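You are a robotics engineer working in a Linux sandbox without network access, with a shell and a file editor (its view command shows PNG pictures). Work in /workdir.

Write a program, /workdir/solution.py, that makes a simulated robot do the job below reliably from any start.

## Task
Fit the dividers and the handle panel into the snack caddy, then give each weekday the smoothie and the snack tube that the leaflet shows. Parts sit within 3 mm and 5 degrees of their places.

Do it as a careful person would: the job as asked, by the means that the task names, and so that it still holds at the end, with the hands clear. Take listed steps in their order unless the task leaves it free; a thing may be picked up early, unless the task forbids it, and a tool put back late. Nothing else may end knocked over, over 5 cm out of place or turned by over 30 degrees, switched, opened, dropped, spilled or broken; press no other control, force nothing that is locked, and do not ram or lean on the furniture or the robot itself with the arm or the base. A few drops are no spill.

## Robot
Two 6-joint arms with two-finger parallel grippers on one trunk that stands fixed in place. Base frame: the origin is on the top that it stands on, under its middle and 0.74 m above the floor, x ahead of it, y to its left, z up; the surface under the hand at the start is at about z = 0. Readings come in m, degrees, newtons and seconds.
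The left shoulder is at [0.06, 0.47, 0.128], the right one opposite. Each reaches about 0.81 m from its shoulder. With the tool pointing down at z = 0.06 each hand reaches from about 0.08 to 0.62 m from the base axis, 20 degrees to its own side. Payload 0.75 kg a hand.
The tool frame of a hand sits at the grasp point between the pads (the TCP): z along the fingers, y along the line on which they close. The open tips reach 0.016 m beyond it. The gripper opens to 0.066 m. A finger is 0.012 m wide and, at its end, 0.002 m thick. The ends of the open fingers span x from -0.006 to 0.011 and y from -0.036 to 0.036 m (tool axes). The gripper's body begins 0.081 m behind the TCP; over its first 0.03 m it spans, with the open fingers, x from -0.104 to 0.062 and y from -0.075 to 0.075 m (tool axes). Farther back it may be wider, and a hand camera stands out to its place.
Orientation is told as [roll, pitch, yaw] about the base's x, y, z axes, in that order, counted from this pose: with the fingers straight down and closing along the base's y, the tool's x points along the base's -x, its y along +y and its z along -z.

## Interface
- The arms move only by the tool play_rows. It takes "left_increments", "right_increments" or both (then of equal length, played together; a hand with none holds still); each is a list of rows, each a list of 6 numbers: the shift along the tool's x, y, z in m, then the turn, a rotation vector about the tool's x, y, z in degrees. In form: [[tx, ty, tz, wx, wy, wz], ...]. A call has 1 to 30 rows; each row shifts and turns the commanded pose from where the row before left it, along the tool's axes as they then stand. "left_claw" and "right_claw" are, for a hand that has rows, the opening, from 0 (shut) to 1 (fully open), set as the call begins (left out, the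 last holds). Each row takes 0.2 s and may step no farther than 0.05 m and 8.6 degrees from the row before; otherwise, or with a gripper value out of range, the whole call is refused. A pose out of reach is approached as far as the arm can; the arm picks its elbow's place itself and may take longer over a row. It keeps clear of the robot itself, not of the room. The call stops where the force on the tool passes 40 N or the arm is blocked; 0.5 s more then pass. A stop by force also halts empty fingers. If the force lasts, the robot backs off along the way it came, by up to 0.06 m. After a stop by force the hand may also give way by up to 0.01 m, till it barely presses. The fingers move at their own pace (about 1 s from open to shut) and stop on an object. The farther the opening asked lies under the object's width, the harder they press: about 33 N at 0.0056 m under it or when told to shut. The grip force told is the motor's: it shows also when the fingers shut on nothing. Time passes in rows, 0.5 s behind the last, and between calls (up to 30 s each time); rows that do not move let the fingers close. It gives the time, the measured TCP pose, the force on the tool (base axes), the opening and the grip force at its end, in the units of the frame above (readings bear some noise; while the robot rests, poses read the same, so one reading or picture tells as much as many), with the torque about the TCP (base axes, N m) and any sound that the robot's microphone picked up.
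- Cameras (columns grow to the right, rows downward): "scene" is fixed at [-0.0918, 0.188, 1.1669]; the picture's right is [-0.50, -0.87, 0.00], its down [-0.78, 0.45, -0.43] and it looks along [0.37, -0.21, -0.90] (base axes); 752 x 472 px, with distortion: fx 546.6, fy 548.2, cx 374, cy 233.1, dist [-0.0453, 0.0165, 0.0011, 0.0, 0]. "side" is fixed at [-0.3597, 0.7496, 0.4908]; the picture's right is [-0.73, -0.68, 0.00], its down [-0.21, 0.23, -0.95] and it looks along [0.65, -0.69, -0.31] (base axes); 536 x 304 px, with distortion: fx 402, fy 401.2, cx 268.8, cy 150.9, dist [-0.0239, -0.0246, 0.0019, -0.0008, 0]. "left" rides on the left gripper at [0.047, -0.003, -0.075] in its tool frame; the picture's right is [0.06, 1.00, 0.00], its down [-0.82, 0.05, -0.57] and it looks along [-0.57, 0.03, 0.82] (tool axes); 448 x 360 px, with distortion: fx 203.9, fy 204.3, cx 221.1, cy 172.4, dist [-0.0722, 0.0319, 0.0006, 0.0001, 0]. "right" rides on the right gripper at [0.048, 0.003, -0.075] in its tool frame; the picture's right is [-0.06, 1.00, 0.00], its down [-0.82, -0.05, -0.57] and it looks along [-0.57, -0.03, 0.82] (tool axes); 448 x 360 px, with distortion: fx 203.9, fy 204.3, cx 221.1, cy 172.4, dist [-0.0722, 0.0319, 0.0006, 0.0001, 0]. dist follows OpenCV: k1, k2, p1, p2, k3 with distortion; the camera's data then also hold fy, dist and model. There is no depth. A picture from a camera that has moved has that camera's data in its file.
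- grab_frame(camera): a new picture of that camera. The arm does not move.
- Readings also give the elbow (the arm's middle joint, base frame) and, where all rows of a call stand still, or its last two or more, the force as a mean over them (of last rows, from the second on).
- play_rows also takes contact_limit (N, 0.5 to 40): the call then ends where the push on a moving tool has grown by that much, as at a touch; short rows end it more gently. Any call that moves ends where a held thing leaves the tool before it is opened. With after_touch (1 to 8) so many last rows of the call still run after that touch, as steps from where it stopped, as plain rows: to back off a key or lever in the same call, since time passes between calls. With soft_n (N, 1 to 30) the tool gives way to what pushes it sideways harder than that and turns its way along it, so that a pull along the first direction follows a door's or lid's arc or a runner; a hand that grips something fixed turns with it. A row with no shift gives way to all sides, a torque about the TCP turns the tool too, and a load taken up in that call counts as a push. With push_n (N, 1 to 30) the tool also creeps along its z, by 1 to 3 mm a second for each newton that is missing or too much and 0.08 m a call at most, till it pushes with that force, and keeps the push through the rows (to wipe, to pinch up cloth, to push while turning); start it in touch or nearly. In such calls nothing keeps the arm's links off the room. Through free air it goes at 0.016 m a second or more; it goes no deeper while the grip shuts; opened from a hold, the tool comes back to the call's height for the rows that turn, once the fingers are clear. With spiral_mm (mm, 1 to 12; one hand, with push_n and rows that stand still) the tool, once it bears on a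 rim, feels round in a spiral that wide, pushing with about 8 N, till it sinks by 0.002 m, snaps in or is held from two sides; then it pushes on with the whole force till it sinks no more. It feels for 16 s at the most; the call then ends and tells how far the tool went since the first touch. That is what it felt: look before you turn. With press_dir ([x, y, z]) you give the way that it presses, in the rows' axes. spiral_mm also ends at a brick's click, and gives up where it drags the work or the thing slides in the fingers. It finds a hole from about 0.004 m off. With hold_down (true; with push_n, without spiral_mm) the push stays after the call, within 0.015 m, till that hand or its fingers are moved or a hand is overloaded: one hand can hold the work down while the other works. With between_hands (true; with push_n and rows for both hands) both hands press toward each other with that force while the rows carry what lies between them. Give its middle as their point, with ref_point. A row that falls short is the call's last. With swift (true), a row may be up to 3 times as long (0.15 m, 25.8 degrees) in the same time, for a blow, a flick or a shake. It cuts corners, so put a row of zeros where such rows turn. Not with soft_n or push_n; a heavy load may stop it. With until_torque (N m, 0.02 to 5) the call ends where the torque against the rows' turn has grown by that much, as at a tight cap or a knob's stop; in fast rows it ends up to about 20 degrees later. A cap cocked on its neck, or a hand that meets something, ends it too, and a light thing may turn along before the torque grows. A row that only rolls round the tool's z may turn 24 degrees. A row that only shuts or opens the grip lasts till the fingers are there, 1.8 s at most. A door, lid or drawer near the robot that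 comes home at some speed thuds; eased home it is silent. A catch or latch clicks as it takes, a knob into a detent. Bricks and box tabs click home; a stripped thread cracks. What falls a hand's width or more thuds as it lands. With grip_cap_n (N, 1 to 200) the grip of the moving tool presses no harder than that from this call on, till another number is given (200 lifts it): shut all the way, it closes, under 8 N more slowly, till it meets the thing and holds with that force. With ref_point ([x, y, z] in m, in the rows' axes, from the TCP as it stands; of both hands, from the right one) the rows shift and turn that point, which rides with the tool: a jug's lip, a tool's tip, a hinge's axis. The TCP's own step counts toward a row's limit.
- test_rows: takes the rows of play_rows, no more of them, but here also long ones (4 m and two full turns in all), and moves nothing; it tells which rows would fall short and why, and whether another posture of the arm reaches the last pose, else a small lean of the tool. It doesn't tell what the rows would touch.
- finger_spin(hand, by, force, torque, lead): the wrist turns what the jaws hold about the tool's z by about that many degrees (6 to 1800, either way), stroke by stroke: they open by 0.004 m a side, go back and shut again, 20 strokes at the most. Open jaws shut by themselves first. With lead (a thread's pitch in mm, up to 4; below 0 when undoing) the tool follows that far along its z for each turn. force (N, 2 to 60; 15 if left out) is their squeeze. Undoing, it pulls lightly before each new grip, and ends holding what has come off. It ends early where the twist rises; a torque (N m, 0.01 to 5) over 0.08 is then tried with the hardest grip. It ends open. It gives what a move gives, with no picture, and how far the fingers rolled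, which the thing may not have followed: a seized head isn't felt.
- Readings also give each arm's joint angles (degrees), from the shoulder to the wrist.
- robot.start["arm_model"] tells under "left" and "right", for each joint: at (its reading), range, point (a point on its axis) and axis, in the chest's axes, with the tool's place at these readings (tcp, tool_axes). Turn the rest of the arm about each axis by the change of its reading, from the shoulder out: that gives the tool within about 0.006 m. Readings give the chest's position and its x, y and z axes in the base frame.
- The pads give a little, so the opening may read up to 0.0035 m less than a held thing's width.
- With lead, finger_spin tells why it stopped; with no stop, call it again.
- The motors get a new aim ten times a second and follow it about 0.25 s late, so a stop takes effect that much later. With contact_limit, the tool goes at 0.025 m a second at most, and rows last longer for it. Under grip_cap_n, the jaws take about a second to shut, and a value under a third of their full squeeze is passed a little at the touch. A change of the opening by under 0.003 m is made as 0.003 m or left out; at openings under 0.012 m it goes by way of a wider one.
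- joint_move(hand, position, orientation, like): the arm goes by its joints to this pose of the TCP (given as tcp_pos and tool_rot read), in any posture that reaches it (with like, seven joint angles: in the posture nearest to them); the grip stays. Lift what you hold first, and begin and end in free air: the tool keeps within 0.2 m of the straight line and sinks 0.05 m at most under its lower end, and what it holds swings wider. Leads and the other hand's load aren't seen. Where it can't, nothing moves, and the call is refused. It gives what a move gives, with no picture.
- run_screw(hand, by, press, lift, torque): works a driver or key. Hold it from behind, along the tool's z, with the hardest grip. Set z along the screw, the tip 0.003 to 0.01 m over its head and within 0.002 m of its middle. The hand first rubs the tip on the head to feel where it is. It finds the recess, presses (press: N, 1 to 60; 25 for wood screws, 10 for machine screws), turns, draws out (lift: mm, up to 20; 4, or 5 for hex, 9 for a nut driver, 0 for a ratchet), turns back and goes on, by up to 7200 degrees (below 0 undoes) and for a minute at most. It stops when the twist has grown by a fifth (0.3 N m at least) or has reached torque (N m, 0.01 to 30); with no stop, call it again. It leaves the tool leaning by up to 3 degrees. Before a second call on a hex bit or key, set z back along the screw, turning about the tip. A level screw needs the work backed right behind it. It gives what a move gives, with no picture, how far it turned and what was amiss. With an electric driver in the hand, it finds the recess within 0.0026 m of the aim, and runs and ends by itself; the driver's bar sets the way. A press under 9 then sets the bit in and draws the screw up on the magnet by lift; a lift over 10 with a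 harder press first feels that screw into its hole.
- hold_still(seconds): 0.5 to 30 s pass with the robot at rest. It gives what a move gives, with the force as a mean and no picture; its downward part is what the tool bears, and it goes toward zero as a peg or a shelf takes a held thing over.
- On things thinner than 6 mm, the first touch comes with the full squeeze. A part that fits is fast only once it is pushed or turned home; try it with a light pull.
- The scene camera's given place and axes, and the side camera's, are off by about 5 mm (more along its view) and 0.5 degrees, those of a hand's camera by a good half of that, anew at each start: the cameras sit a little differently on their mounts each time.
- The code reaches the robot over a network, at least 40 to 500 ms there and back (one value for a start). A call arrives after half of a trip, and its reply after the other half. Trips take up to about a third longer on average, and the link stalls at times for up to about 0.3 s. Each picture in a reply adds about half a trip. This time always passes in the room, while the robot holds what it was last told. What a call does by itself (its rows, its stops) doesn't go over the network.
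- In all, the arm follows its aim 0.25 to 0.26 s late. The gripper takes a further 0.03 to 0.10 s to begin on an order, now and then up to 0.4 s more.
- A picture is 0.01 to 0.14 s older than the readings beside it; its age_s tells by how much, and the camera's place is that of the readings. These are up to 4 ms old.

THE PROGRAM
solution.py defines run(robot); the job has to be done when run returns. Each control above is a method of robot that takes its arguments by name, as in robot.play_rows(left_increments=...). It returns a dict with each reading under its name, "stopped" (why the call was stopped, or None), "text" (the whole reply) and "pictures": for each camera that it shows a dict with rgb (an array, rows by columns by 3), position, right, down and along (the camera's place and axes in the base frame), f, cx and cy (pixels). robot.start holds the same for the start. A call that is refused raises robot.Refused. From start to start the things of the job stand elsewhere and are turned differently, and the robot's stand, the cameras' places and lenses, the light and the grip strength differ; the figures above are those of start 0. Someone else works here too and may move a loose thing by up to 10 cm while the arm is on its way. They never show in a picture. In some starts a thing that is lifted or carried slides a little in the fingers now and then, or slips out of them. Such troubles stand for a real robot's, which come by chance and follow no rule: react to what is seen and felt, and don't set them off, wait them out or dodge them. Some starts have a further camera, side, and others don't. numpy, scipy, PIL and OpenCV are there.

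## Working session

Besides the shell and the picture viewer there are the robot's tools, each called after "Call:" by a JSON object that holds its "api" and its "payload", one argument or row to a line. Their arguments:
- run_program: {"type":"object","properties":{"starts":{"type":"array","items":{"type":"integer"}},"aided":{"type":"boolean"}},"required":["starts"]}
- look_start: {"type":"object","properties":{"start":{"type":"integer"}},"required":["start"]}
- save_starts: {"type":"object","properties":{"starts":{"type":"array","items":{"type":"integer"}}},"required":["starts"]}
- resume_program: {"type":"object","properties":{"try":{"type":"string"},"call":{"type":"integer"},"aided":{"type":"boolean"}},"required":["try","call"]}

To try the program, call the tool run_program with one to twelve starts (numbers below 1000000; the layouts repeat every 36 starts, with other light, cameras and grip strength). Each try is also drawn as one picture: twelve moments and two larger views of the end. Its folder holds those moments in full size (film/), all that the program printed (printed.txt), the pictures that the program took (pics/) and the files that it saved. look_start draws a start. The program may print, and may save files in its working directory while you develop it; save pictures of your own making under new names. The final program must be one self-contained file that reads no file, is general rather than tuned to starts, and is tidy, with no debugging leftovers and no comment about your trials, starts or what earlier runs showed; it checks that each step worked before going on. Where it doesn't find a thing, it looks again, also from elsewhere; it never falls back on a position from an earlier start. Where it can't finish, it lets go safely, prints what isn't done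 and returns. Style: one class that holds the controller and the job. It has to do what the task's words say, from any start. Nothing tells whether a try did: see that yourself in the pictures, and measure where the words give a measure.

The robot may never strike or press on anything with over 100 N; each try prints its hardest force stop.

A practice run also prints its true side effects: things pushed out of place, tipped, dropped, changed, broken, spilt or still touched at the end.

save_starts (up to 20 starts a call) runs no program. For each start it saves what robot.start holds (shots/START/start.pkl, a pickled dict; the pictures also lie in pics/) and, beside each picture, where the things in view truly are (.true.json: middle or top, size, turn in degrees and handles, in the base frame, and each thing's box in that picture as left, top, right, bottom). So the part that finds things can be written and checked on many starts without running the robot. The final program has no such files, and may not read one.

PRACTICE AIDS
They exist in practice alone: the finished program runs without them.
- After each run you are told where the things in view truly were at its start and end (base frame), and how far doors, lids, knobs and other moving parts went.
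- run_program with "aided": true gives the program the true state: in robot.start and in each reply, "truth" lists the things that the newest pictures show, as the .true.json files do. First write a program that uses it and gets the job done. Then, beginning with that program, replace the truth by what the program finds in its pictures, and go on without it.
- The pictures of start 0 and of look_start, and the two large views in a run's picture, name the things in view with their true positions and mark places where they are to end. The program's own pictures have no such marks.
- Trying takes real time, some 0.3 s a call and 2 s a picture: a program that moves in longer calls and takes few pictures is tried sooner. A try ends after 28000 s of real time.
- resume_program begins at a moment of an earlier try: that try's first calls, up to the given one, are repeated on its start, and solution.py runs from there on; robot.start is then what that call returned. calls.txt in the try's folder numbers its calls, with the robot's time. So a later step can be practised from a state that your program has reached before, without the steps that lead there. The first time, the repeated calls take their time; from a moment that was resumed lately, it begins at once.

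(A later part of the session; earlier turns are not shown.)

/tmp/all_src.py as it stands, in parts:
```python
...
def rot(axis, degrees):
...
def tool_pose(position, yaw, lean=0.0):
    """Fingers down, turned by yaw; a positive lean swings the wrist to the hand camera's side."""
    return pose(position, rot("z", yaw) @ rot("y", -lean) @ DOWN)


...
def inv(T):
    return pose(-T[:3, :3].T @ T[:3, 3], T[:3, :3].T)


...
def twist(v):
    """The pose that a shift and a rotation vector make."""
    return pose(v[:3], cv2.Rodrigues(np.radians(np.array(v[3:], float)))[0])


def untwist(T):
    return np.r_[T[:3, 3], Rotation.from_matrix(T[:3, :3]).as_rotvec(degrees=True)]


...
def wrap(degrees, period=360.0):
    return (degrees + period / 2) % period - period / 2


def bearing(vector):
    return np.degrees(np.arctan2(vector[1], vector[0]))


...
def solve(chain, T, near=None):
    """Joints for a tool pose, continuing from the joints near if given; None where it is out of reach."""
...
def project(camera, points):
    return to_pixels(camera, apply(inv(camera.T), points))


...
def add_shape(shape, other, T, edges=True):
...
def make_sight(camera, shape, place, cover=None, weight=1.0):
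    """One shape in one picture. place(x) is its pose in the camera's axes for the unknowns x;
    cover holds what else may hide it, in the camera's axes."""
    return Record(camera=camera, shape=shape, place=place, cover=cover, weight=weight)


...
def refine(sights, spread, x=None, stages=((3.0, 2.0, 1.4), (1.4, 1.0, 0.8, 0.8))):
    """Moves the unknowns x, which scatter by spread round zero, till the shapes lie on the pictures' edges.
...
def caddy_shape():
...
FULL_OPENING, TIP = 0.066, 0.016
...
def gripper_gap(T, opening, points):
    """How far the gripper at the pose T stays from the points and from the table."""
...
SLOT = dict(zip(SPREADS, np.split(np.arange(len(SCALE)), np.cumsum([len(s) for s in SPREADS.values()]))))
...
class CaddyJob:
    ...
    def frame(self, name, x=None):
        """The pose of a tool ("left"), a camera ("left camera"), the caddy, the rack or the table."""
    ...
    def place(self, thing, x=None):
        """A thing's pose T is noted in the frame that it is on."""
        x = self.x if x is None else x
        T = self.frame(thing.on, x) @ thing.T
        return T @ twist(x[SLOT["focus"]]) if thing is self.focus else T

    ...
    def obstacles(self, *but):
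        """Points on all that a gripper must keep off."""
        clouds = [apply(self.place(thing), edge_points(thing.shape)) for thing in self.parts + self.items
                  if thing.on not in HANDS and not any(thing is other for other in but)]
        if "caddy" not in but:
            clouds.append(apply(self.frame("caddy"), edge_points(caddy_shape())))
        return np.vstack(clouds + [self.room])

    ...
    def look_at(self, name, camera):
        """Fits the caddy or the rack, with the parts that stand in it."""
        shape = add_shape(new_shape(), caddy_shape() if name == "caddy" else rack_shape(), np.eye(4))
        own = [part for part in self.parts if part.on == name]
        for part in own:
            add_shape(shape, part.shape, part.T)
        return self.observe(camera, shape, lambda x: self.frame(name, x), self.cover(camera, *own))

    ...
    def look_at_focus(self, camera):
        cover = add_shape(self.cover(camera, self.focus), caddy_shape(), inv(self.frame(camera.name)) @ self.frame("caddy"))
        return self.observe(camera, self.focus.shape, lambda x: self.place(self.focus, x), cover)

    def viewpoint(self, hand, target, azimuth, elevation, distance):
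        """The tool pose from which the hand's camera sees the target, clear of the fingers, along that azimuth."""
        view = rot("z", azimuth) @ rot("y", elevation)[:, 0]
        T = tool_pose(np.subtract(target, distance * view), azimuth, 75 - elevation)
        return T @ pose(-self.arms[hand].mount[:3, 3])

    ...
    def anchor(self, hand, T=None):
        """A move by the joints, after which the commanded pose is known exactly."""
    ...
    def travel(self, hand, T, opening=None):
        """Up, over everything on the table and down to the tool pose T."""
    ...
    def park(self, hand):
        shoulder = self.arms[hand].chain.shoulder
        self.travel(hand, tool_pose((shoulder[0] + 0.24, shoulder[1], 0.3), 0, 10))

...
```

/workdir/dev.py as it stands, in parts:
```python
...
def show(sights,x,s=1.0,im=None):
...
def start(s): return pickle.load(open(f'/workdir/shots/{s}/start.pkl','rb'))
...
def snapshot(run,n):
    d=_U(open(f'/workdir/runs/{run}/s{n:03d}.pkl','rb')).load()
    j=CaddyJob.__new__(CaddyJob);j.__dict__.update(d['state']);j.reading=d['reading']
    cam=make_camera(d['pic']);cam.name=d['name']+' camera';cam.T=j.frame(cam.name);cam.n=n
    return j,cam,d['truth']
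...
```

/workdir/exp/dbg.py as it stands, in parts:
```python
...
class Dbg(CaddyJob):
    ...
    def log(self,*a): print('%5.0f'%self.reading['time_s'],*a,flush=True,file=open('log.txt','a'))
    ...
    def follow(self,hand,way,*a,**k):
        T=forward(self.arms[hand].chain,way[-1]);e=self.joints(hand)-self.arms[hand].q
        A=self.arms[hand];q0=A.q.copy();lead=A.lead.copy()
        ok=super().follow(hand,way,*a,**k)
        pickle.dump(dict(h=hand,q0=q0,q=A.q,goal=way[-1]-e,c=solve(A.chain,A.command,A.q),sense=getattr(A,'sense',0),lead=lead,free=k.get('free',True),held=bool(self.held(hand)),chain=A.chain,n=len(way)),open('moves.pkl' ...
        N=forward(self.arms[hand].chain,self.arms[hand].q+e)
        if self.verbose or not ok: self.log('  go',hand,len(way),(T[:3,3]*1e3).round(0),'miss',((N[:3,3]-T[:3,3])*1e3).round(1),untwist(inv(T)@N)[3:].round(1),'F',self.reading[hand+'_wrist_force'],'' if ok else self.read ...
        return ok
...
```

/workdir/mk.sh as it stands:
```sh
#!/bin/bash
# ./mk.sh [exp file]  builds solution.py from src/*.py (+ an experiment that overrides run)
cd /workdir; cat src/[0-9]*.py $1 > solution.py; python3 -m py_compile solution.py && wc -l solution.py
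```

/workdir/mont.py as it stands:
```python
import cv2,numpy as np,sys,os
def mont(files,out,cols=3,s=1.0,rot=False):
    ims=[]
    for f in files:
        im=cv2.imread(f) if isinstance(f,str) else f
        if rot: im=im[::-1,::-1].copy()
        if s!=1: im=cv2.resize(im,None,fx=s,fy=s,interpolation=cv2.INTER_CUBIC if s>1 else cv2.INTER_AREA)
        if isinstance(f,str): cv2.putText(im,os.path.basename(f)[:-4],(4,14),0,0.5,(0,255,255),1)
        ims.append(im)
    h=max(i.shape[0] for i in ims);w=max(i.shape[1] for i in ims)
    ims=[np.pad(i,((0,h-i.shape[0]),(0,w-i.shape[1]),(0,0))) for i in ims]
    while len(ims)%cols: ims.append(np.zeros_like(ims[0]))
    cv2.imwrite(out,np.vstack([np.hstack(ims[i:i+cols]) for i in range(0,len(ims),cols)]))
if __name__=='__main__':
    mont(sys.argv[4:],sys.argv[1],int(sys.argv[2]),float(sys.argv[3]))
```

View /workdir/runs/011_start13/film.png

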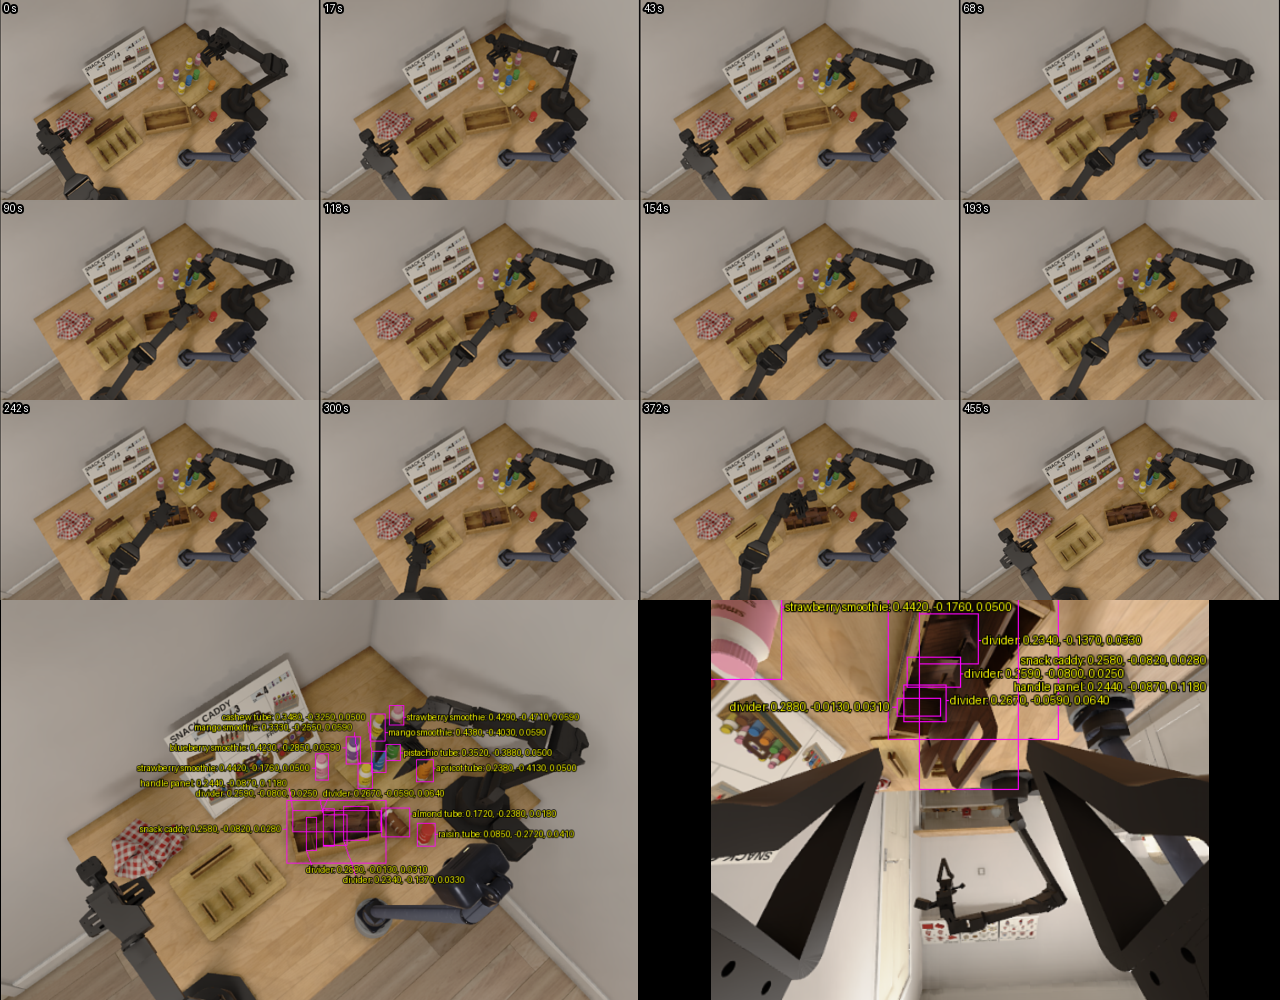

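```bash
cd /workdir; python3 - <<'EOF'
from dev import *
ims=[]
for run,n in (('011_start13',17),('011_start13',21),('011_start7',17),('011_start7',51),('011_start10',24),('011_start2',17)):
    j,c,t=snapshot(run,n)
    j2=snapshot(run,n+1)[0]
    j.look_at('caddy',c);f=j.look_at_focus(c)
    cover=add_shape(j.cover(c,j.focus),caddy_shape(),inv(c.T)@j.frame('caddy'))
    s=4;im=show([make_sight(c,j.focus.shape,lambda v:inv(c.T)@j.place(j.focus),cover),make_sight(c,caddy_shape(),lambda v:inv(c.T)@j.frame('caddy'),j.cover(c))],np.zeros(1),s)
    u,v=project(c,j.place(j.focus)[:3,3])*s;u=int(np.clip(u-220,0,1300));v=int(np.clip(v-170,0,1000))
    ims.append(im[v:v+400,u:u+440][::-1,::-1]);print(c.name,f and (f.score,f.support),u/s,v/s)
mont(ims,'v/a.png',3)
EOF
```

```text
right camera (np.float64(0.7212703298234859), 46.88257143852658) 192.75 18.25
left camera (np.float64(0.8144600991669114), 96.10629170169555) 172.0 86.5
right camera None 283.5 99.75
right camera (np.float64(0.5636536769662027), 27.619030171343933) 189.25 123.75
right camera None 287.5 109.0
right camera (np.float64(0.8153689341945141), 36.69160203875313) 225.5 42.5
```

View /workdir/v/a.png

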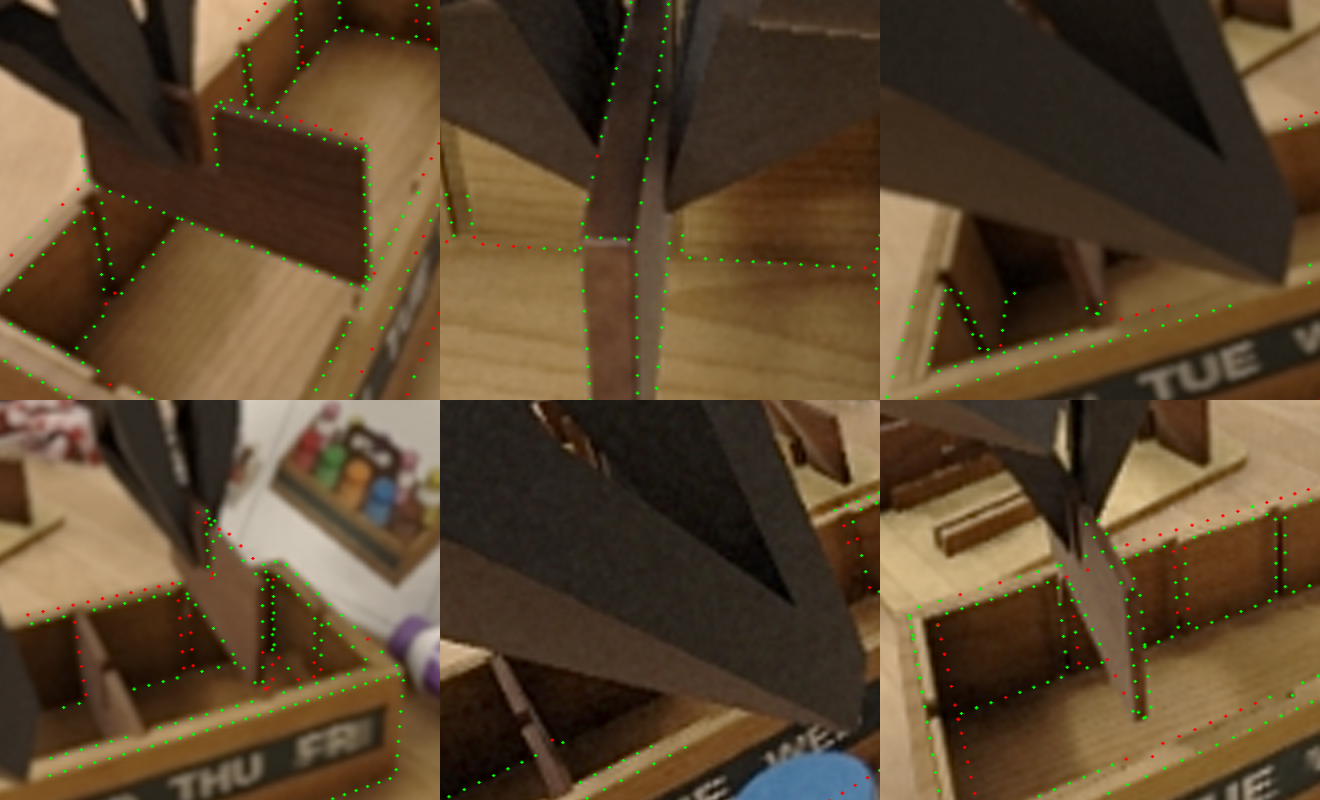

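```bash
cd /workdir; awk '/SEAT/{n++} n==1' runs/011_start13/log.txt | grep obs | head -12; python3 - <<'EOF'
from dev import *
ims=[]
for run,n in (('011_start13',17),('011_start13',16)):
    j,c,t=snapshot(run,n)
    C=[x for x in t if x['name']=='snack caddy'][0];print(C,j.x[SLOT['caddy']])
    j.look_at('caddy',c)
    s=3;im=show([make_sight(c,caddy_shape(),lambda v:inv(c.T)@j.frame('caddy'),j.cover(c))],np.zeros(1),s)
    ims.append(im[:600][::-1,::-1])
mont(ims,'v/a.png',1)
EOF
```

```text
   64   obs 14 left camera score 0.86 sup 303 [-1.6  3.8 -1. ] [ 0.1  0.  -0.4]
   64   obs 15 right camera score 0.57 sup 139 [ 5.5 -2.9  1.3] [0.4 0.1 1.9]
   64   obs 15 right camera score 0.73 sup 47 [-3.7  0.7 -1.8] [ 0.2 -0.2 -0.2]
   68   obs 16 left camera score 0.83 sup 286 [-0.2  0.  -0.3] [-0.  -0.  -0.1]
   68   obs 17 right camera score 0.59 sup 140 [-0.3 -0.4  0.4] [0.1 0.1 0. ]
   68   obs 17 right camera score 0.72 sup 46 [-0.1  0.4 -0.2] [ 0.1 -0.2 -0.1]
   72   obs 18 right camera score 0.61 sup 146 [-0.3 -0.4  0.3] [0.  0.1 0. ]
   72   obs 18 right camera score 0.69 sup 39 [1.4 1.7 0.1] [ 0.3 -5.5  0.4]
   73   obs 19 left camera score 0.81 sup 283 [ 1.4 -0.2  0.2] [-0.1 -0.2  0.1]
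   73   obs 20 right camera score 0.59 sup 140 [-0.3  0.   0.1] [0. 0. 0.]
   73   obs 20 right camera score 0.68 sup 44 [1.1 0.3 1.3] [ 0.1 -1.1 -0. ]
   76   obs 21 left camera score 0.79 sup 240 [-0.1 -0.4 -0.1] [-0.1 -0.1 -0.1]
{'name': 'snack caddy', 'centre': [0.239, -0.056, 0.028], 'size': [0.264, 0.116, 0.056], 'yaw': 63.0, 'tilt': 0, 'foot_top_z': [0.0, 0.056]} [ 0.244 -0.058 63.311]
{'name': 'snack caddy', 'centre': [0.239, -0.056, 0.028], 'size': [0.264, 0.116, 0.056], 'yaw': 63.0, 'tilt': 0, 'foot_top_z': [0.0, 0.056]} [ 0.244 -0.058 63.376]
```

View /workdir/v/a.png

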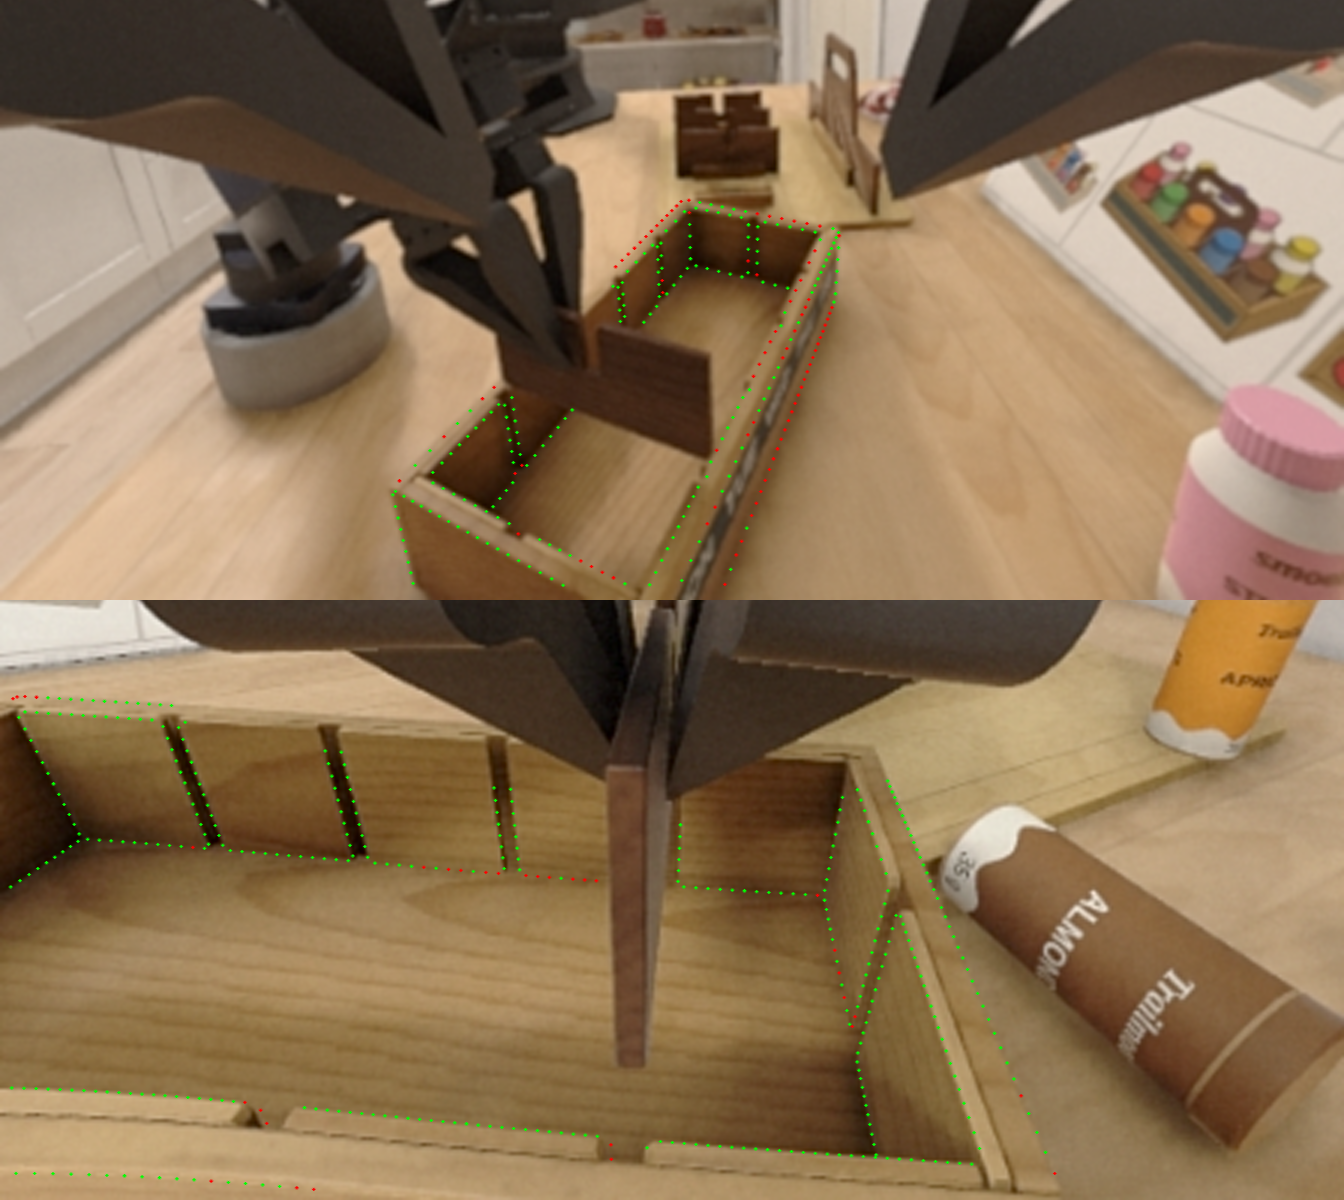

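```bash
cd /workdir; cat > t13.py <<'EOF'
from dev import *
j,c,t=snapshot('011_start13',17)
E=inv(c.T)@j.frame('caddy');cov=j.cover(c)
sp=np.array([.004]*3+[1.0]*3)
S=[make_sight(c,caddy_shape(),lambda v:E@twist(v),cov)]
rng=np.random.default_rng(1);F=[]
for k in range(40):
    F.append(refine(S,sp,rng.normal(size=6)*sp*0.7*(k>0)))
for f in [F[0]]+sorted(F,key=lambda f:-f.merit)[:10]: print('%.2f %.0f %.0f'%(f.score,f.support,f.merit),(f.x[:3]*1e3).round(1),f.x[3:].round(1))
f=max(F,key=lambda f:f.merit)
im=show(S,f.x,5)[:680,500:1700][::-1,::-1];cv2.imwrite('v/a.png',im)
print(j.x[SLOT['right']],j.x[SLOT['right slack']],j.x[SLOT['right mount']])
EOF
python3 t13.py
```

```text
0.59 141 83 [-0.9 -0.9  1.1] [0.2 0.2 0. ]
0.59 142 84 [-1.  -0.9  1.2] [0.2 0.3 0. ]
0.59 142 84 [-1.1 -1.   1.3] [0.1 0.3 0.1]
0.59 142 84 [-1.  -1.   1.2] [0.2 0.3 0. ]
0.59 141 84 [-1.  -0.9  1.2] [0.1 0.3 0.1]
0.59 141 84 [-1.1 -1.   1.3] [0.1 0.3 0.1]
0.59 141 84 [-0.9 -0.8  1.1] [0.1 0.2 0.1]
0.59 142 84 [-1.1 -0.9  1.2] [ 0.3  0.3 -0. ]
0.59 141 83 [-0.9 -0.8  1.1] [0.1 0.2 0.1]
0.59 141 83 [-1.  -1.   1.2] [0.1 0.3 0.1]
0.59 141 83 [-0.9 -0.9  1.2] [0.1 0.2 0.1]
[ 0.262 -0.504  0.199 -0.589 -0.524  0.825] [ 0.006 -0.018  0.007 -0.041 -0.037  0.028] [ 0.001  0.001 -0.001  0.052 -0.089  0.285]
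```

View /workdir/v/a.png

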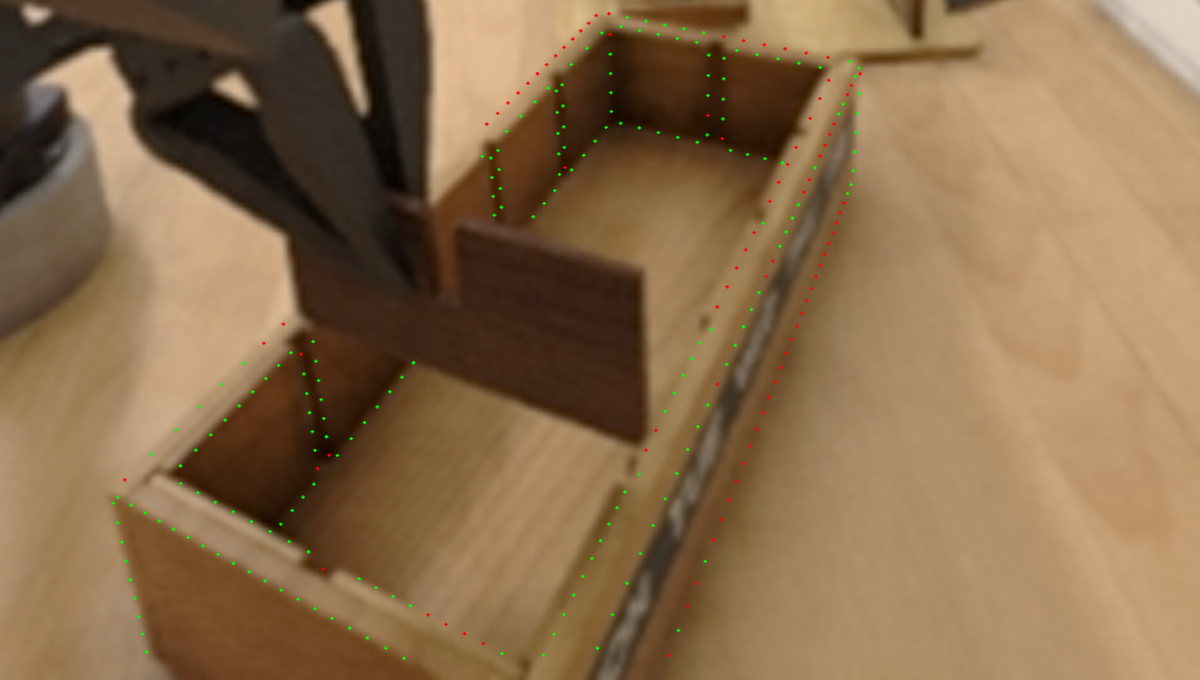

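```bash
cd /workdir; for s in 7 10 2; do grep -B12 -m1 PICK runs/011_start$s/log.txt | grep "go right" | tail -2; done; python3 - <<'EOF'
from dev import *
for run in ('011_start7','011_start10','011_start2'):
    j,c,t=snapshot(run,17)
    print(j.frame('right camera')[:3,2:].T,j.arms['right'].q,j.x[SLOT['caddy']])
    chain, (x, y, yaw) = j.arms["right"].chain, j.x[SLOT["caddy"]]
    ahead, points = bearing((x, y) - chain.shoulder[:2]), j.obstacles()
    for azimuth in sorted(yaw + np.add.outer([0, 90, 180, 270], [30, 45, 60]).ravel(), key=lambda a: abs(wrap(a - ahead)))[:3]:
        T = j.viewpoint("right", (x, y, 0.07), azimuth, 36, 0.33);print(' ',azimuth,T[:3,3],solve(chain,T),gripper_gap(T, FULL_OPENING, points))
EOF
```

```text
   44   go right 2 [ 229. -294.  190.] miss [1.  1.2 2.8] [-0.1 -0.3  0.1] F [0.7, 0.3, -3.3] 
   48   go right 12 [ 173. -162.  235.] miss [0.5 0.8 2. ] [-0.1  0.3  0.6] F [1.0, -4.3, -1.5] 
[[ 0.617  0.616 -0.49 ]
 [ 0.185 -0.317  0.241]] [ 50.948 -32.696 129.638  -3.047  60.119   5.614] [  0.298  -0.056 -17.702]
  42.297875076644104 [ 0.166 -0.182  0.234] [ 86.378 -29.301 124.897 -30.974  58.283  54.478] 0.022
  27.297875076644104 [ 0.138 -0.144  0.234] [ 97.209 -16.112 114.398 -38.694  70.98   79.428] 0.022
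  102.2978750766441 [ 0.341 -0.233  0.234] [ 20.279  -5.373 103.564  39.473  78.626 -88.999] 0.022
[[ 0.634  0.579 -0.512]
 [ 0.182 -0.333  0.239]] [ 47.719 -35.121 130.974  -1.85   60.361   0.932] [ 0.265 -0.037 -2.55 ]
  57.45011709364842 [ 0.17  -0.193  0.235] [ 76.096 -35.077 128.426 -15.192  50.158  24.562] 0.022
  42.45011709364842 [ 0.133 -0.163  0.235] [ 95.149 -25.508 122.053 -34.491  62.131  63.376] 0.022
  27.450117093648423 [ 0.105 -0.125  0.235] [103.113 -11.606 109.971 -39.252  74.5    84.112] 0.022
[[ 0.746  0.604 -0.281]
 [ 0.11  -0.213  0.264]] [ 84.929 -24.6   120.921 -30.659  57.523  54.898] [  0.302  -0.031 -18.59 ]
  41.41004463650664 [ 0.168 -0.155  0.235] [ 86.651 -23.505 120.597 -31.951  57.61   56.56 ] 0.022
  26.41004463650664 [ 0.14  -0.116  0.235] [ 96.155 -10.565 109.003 -38.707  70.758  79.393] 0.022
  101.41004463650664 [ 0.342 -0.209  0.235] [ 24.106  -3.787 101.733  39.282  75.853 -85.139] 0.022
```

```bash
cd /workdir; grep -n "go right" runs/011_start7/log.txt | tail -5 | cut -c1-400; grep -n "go right" runs/011_start10/log.txt | tail -3| cut -c1-400;  grep -n "go right" runs/011_start13/log.txt | tail -3| cut -c1-400; grep -h -A3 "time_s\|stopp" runs/011_start13/log.txt | cut -c1-600 | head
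```

```text
15:   30   go right 11 [ 177. -308.  178.] miss [ 1.  -0.4  0.7] [-0.  -0.2  0.1] F [1.6, 1.1, 1.8] 
16:   33   go right 9 [ 331. -321.  187.] miss [-0.8 -1.9  1.9] [0.1 0.1 0.4] F [-0.9, 1.0, 0.6] 
17:   36   go right 12 [ 218. -275.  174.] miss [11.4 -2.5 12. ] [0.9 2.8 1.8] F [-0.1, -1.5, -2.8] time_s: 36.5
27:   38   go right 2 [ 230. -278.  190.] miss [0.5 2.2 1.6] [-0.3 -0.4 -0.3] F [-1.4, 0.0, -2.8] 
28:   41   go right 12 [ 166. -185.  234.] miss [ 67.9 -86.4 -41.8] [-1.3 15.9 -3.8] F [1.6, 2.4, -0.1] time_s: 40.6
28:   52   go right 13 [ 225. -292.  175.] miss [  0.3   5.1 -10.8] [-0.5  2.5 -0.2] F [10.7, 15.2, -0.7] 
29:   54   go right 3 [ 225. -286.  190.] miss [ 1.6  0.7 -2.4] [0.  0.6 0.8] F [4.1, 4.6, -3.4] 
30:   56   go right 7 [ 170. -192.  235.] miss [ 64.8 -90.4 -42.6] [ 6.7 15.  11.3] F [0.0, 1.1, -1.4] time_s: 55.6
17:   38   go right 17 [ 152. -288.  142.] miss [55.7  4.4 60.8] [ 3.8  8.2 11.4] F [-1.8, -1.0, -3.5] time_s: 38.1
27:   39   go right 1 [ 208. -284.  203.] miss [1.  1.1 3.3] [-0.  -0.2 -0. ] F [-0.8, -3.1, -2.8] 
28:   43   go right 11 [ 250. -242.  235.] miss [0.5 0.3 2. ] [ 0.3  0.2 -0.1] F [-3.8, -1.4, -1.6] 
   38   go right 17 [ 152. -288.  142.] miss [55.7  4.4 60.8] [ 3.8  8.2 11.4] F [-1.8, -1.0, -3.5] time_s: 38.1
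left_tcp_pos: [0.2991, 0.4703, 0.3012]
left_tool_rot: [0.1, -10.2, 0.0]
left_wrist_force: [-1.1, 0.8, -1.2]
--
  444   go left 15 [265. -69. 104.] miss [ 1.   7.4 57.8] [-0.2 -1.5  1.2] F [0.0, 1.9, 2.7] time_s: 443.9
left_tcp_pos: [0.2473, -0.0656, 0.1502]
left_tool_rot: [-13.7, -81.5, -107.1]
left_wrist_force: [0.0, 1.9, 2.7]
```

```bash
cd /workdir; sed -i "s/self.reading\['text'\]\[:300\]/self.reading['stopped']/" exp/dbg.py; cat > exp/e3.py <<'EOF'

def run(robot):
    j=Dbg(robot);h='right';A=j.arms[h];S=A.chain.shoulder
    j.anchor(h);j.park(h)
    def test(Ts,tag):
        c=A.command;rows=[]
        for T in Ts: rows.append(untwist(inv(c)@T).tolist());c=T
        r=robot.test_rows(right_increments=rows)
        j.log(tag,{k:v for k,v in r.items() if k!='text'} if tag=='first' else '',r['text'][:700])
    def P(b,r,z,yaw=0,lean=0): return tool_pose(S*[1,1,0]+rot('z',b)@[r,0,z],b+yaw,lean)
    test([P(45,r,0.2) for r in np.arange(0.3,0.05,-0.02)],'first')
    for b in (20,50,85):
      for z,yaw,lean in ((0.08,0,0),(0.08,90,0),(0.08,170,0),(0.2,0,35)):
        rs=np.arange(0.34,0.07,-0.02)
        test([P(b,0.34,0.2),P(b,0.34,0.2,yaw/2),P(b,0.34,z,yaw,lean)]+[P(b,r,z,yaw,lean) for r in rs],str((b,z,yaw,lean)))
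    j.travel(h,j.viewpoint(h,(0.298,-0.056,0.07),42,36,0.33))
    j.log(j.reading['text'])
EOF
cat exp/dbg.py exp/e3.py > exp/_e.py; ./mk.sh exp/_e.py
```

```text
1091 solution.py
```

Call:
{"api": "run_program", "payload": {
  "starts": [7],
  "aided": true
}}

```text
start 7: the program ran to its end; ended at 11 s after 16 calls; force stops 0; side effects: none; picture: runs/012_start7/film.png
truly, at the start (base frame, m): snack caddy middle [0.296, -0.058, 0.028], turned -18.0 degrees; divider middle [0.231, 0.334, 0.034], turned 21.0 degrees; divider middle [0.252, 0.278, 0.034], turned 21.0 degrees; divider middle [0.274, 0.222, 0.034], turned 21.0 degrees; divider middle [0.296, 0.167, 0.034], turned 21.0 degrees; handle panel middle [0.37, 0.292, 0.072], turned -69.0 degrees; strawberry smoothie middle [0.408, -0.315, 0.059], turned -105.0 degrees; mango smoothie middle [0.333, -0.249, 0.059], turned -96.0 degrees; blueberry smoothie middle [0.466, -0.153, 0.019], turned 175.0 degrees; strawberry smoothie middle [0.385, -0.451, 0.059], turned -3.0 degrees; mango smoothie middle [0.408, -0.381, 0.059], turned -69.0 degrees; raisin tube middle [0.116, -0.327, 0.041], turned 108.0 degrees; pistachio tube middle [0.296, -0.419, 0.05], turned 9.0 degrees; apricot tube middle [0.17, -0.31, 0.041], turned -9.0 degrees; cashew tube middle [0.333, -0.315, 0.05], turned -100.0 degrees; almond tube middle [0.248, -0.23, 0.05], turned 58.0 degrees
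truly, at the end (base frame, m): snack caddy middle [0.296, -0.058, 0.028], turned -18.0 degrees; divider middle [0.231, 0.334, 0.034], turned 21.0 degrees; divider middle [0.252, 0.278, 0.034], turned 21.0 degrees; divider middle [0.274, 0.222, 0.034], turned 21.0 degrees; divider middle [0.296, 0.167, 0.034], turned 21.0 degrees; handle panel middle [0.37, 0.292, 0.072], turned -69.0 degrees; strawberry smoothie middle [0.408, -0.315, 0.059], turned -105.0 degrees; mango smoothie middle [0.333, -0.249, 0.059], turned -96.0 degrees; blueberry smoothie middle [0.466, -0.153, 0.019], turned 175.0 degrees; strawberry smoothie middle [0.385, -0.451, 0.059], turned -3.0 degrees; mango smoothie middle [0.408, -0.381, 0.059], turned -69.0 degrees; raisin tube middle [0.116, -0.327, 0.041], turned 108.0 degrees; pistachio tube middle [0.296, -0.419, 0.05], turned 9.0 degrees; apricot tube middle [0.17, -0.31, 0.041], turned -9.0 degrees; cashew tube middle [0.333, -0.315, 0.05], turned -100.0 degrees; almond tube middle [0.248, -0.23, 0.05], turned 58.0 degrees
```

```bash
cd /workdir; cut -c1-900 runs/012_start7/log.txt
```

```text
    4   go right 8 [ 300. -470.  300.] miss [0.3 0.5 0.6] [-0.2 -0.   0.1] F [3.4, 1.1, 2.9] 
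    4 first {'stopped': None, 'every row is in reach': '', 'truth': [{'name': 'snack caddy', 'centre': [0.296, -0.058, 0.028], 'size': [0.264, 0.116, 0.056], 'yaw': -18.0, 'tilt': 0, 'foot_top_z': [0.0, 0.056]}, {'name': 'divider', 'centre': [0.231, 0.334, 0.034], 'size': [0.103, 0.004, 0.049], 'yaw': 21.0, 'tilt': 0, 'foot_top_z': [0.009, 0.058]}, {'name': 'divider', 'centre': [0.252, 0.278, 0.034], 'size': [0.103, 0.004, 0.049], 'yaw': 21.0, 'tilt': 0, 'foot_top_z': [0.009, 0.058]}, {'name': 'divider', 'centre': [0.274, 0.222, 0.034], 'size': [0.103, 0.004, 0.049], 'yaw': 21.0, 'tilt': 0, 'foot_top_z': [0.009, 0.058]}, {'name': 'divider', 'centre': [0.296, 0.167, 0.034], 'size': [0.103, 0.004, 0.049], 'yaw': 21.0, 'tilt': 0, 'foot_top_z': [0.009, 0.058]}, {'name': 'handle panel', 'centre': [0.37, 0.292, 0.072], 'size': [0.25, 0.006, 0.125], 'yaw': -69.0, 'tilt': 0, 'foot_top_z': [0.009
    4 (20, 0.08, 0, 0)  right hand would fall short: row 15, 16, 17 (row 15: the arm would meet the robot's body; short by 0.005 m and 0.0 degrees; no clear posture reaches the last pose from here)
    4 (20, 0.08, 90, 0)  right hand would fall short: row 14, 15, 16, 17 (row 14: the arm would meet the robot's body; short by 0.02 m and 0.0 degrees; no clear posture reaches the last pose from here)
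    4 (20, 0.08, 170, 0)  right hand would fall short: row 16, 17 (row 16: the arm would meet the robot's body; short by 0.02 m and 0.0 degrees; no clear posture reaches the last pose from here)
    4 (20, 0.2, 0, 35)  every row is in reach
    4 (50, 0.08, 0, 0)  right hand would fall short: row 15, 16, 17 (row 15: the arm would meet the robot's body; short by 0.004 m and 0.0 degrees; no clear posture reaches the last pose from here)
    4 (50, 0.08, 90, 0)  right hand would fall short: row 14, 15, 16, 17 (row 14: the arm would meet the robot's body; short by 0.021 m and 0.0 degrees; no clear posture reaches the last pose from here)
    4 (50, 0.08, 170, 0)  right hand would fall short: row 15, 16, 17 (row 15: the arm would meet the robot's body; short by 0.008 m and 0.0 degrees; no clear posture reaches the last pose from here)
    4 (50, 0.2, 0, 35)  every row is in reach
    4 (85, 0.08, 0, 0)  right hand would fall short: row 16, 17 (row 16: the arm would meet the robot's body; short by 0.023 m and 0.0 degrees; no clear posture reaches the last pose from here)
    4 (85, 0.08, 90, 0)  right hand would fall short: row 14, 15, 16, 17 (row 14: the arm would meet the robot's body; short by 0.014 m and 0.0 degrees; no clear posture reaches the last pose from here)
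    4 (85, 0.08, 170, 0)  right hand would fall short: row 16, 17 (row 16: the arm would meet the robot's body; short by 0.022 m and 0.0 degrees; no clear posture reaches the last pose from here)
    4 (85, 0.2, 0, 35)  every row is in reach
   11   go right 20 [ 165. -181.  234.] miss [-1.4  0.3  4.2] [-0.4 -0.6  0.3] F [1.1, 0.4, 3.0] 
   11 time_s: 11.3
left_tcp_pos: [0.3946, 0.4692, 0.2017]
left_tool_rot: [0.2, 1.1, -0.2]
left_wrist_force: [1.2, -0.6, 0.8]
left_ft_torque: [-0.06, 0.03, 0.0]
left_opening: 0.0659
left_grip_force: 0.0
left_joint angles: [0.2, -3.7, 0.0, 99.4, -0.2, 85.5, -0.1]
left_elbow: [0.1001, 0.47, 0.4311]
right_tcp_pos: [0.1639, -0.1811, 0.2385]
right_tool_rot: [0.7, -39.6, 41.6]
right_wrist_force: [1.1, 0.4, 3.0]
right_ft_torque: [-0.06, 0.02, 0.0]
right_opening: 0.0659
right_grip_force: 0.1
right_joint angles: [87.1, -29.5, 0.0, 124.4, -31.4, 58.7, 55.4]
right_elbow: [0.0548, -0.5661, 0.418]
right joints allow a turn about the tool's z of: [120.0, -230.0]
chest position: [0.0001, -0.0, 0.128]
chest axes: [[1.0, 0.0, 0.0], [0.0, 1.0, 0.0], [0.0, 0.0, 1.0]]
```

```bash
cd /workdir; awk '$2>33 && $2<42' runs/011_start7/calls.txt; cat > exp/_e.py <<'EOF'

def run(robot):
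    print(robot.start['stopped']);print(robot.start['right_joint angles'])
EOF
./mk.sh exp/_e.py
```

```text
23 33.3 s grab_frame
24 36.5 s play_rows
25 36.7 s grab_frame
26 38.2 s play_rows
27 39.2 s joint_move
28 40.6 s play_rows
1036 solution.py
```

Call:
{"api": "resume_program", "payload": {
  "try": "011_start7",
  "call": 28
}}

```text
start 7: the program ran to its end; ended at 41 s after 0 calls; force stops 0; side effects: none; picture: runs/013_start7/film.png
truly, at the start (base frame, m): snack caddy middle [0.296, -0.058, 0.028], turned -18.0 degrees; divider middle [0.231, 0.334, 0.034], turned 21.0 degrees; divider middle [0.252, 0.278, 0.034], turned 21.0 degrees; divider middle [0.274, 0.222, 0.034], turned 21.0 degrees; divider middle [0.296, 0.167, 0.034], turned 21.0 degrees; handle panel middle [0.37, 0.292, 0.072], turned -69.0 degrees; strawberry smoothie middle [0.408, -0.315, 0.059], turned -105.0 degrees; mango smoothie middle [0.333, -0.249, 0.059], turned -96.0 degrees; blueberry smoothie middle [0.466, -0.153, 0.019], turned 175.0 degrees; strawberry smoothie middle [0.385, -0.451, 0.059], turned -3.0 degrees; mango smoothie middle [0.408, -0.381, 0.059], turned -69.0 degrees; raisin tube middle [0.116, -0.327, 0.041], turned 108.0 degrees; pistachio tube middle [0.296, -0.419, 0.05], turned 9.0 degrees; apricot tube middle [0.17, -0.31, 0.041], turned -9.0 degrees; cashew tube middle [0.333, -0.315, 0.05], turned -100.0 degrees; almond tube middle [0.248, -0.23, 0.05], turned 58.0 degrees
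truly, at the end (base frame, m): snack caddy middle [0.296, -0.058, 0.028], turned -18.0 degrees; divider middle [0.231, 0.334, 0.034], turned 21.0 degrees; divider middle [0.252, 0.278, 0.034], turned 21.0 degrees; divider middle [0.274, 0.222, 0.034], turned 21.0 degrees; divider middle [0.296, 0.167, 0.034], turned 21.0 degrees; handle panel middle [0.37, 0.292, 0.072], turned -69.0 degrees; strawberry smoothie middle [0.408, -0.315, 0.059], turned -105.0 degrees; mango smoothie middle [0.333, -0.249, 0.059], turned -96.0 degrees; blueberry smoothie middle [0.466, -0.153, 0.019], turned 175.0 degrees; strawberry smoothie middle [0.385, -0.451, 0.059], turned -3.0 degrees; mango smoothie middle [0.408, -0.381, 0.059], turned -69.0 degrees; raisin tube middle [0.116, -0.327, 0.041], turned 108.0 degrees; pistachio tube middle [0.296, -0.419, 0.05], turned 9.0 degrees; apricot tube middle [0.17, -0.31, 0.041], turned -9.0 degrees; cashew tube middle [0.333, -0.315, 0.05], turned -100.0 degrees; almond tube middle [0.248, -0.23, 0.05], turned 58.0 degrees
stopped in row 4 (right hand): the arm was blocked (upper arm on something outside); the commanded pose is now the measured one
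[50.9, -32.6, 0.0, 129.6, -3.0, 60.1, 5.4]
```

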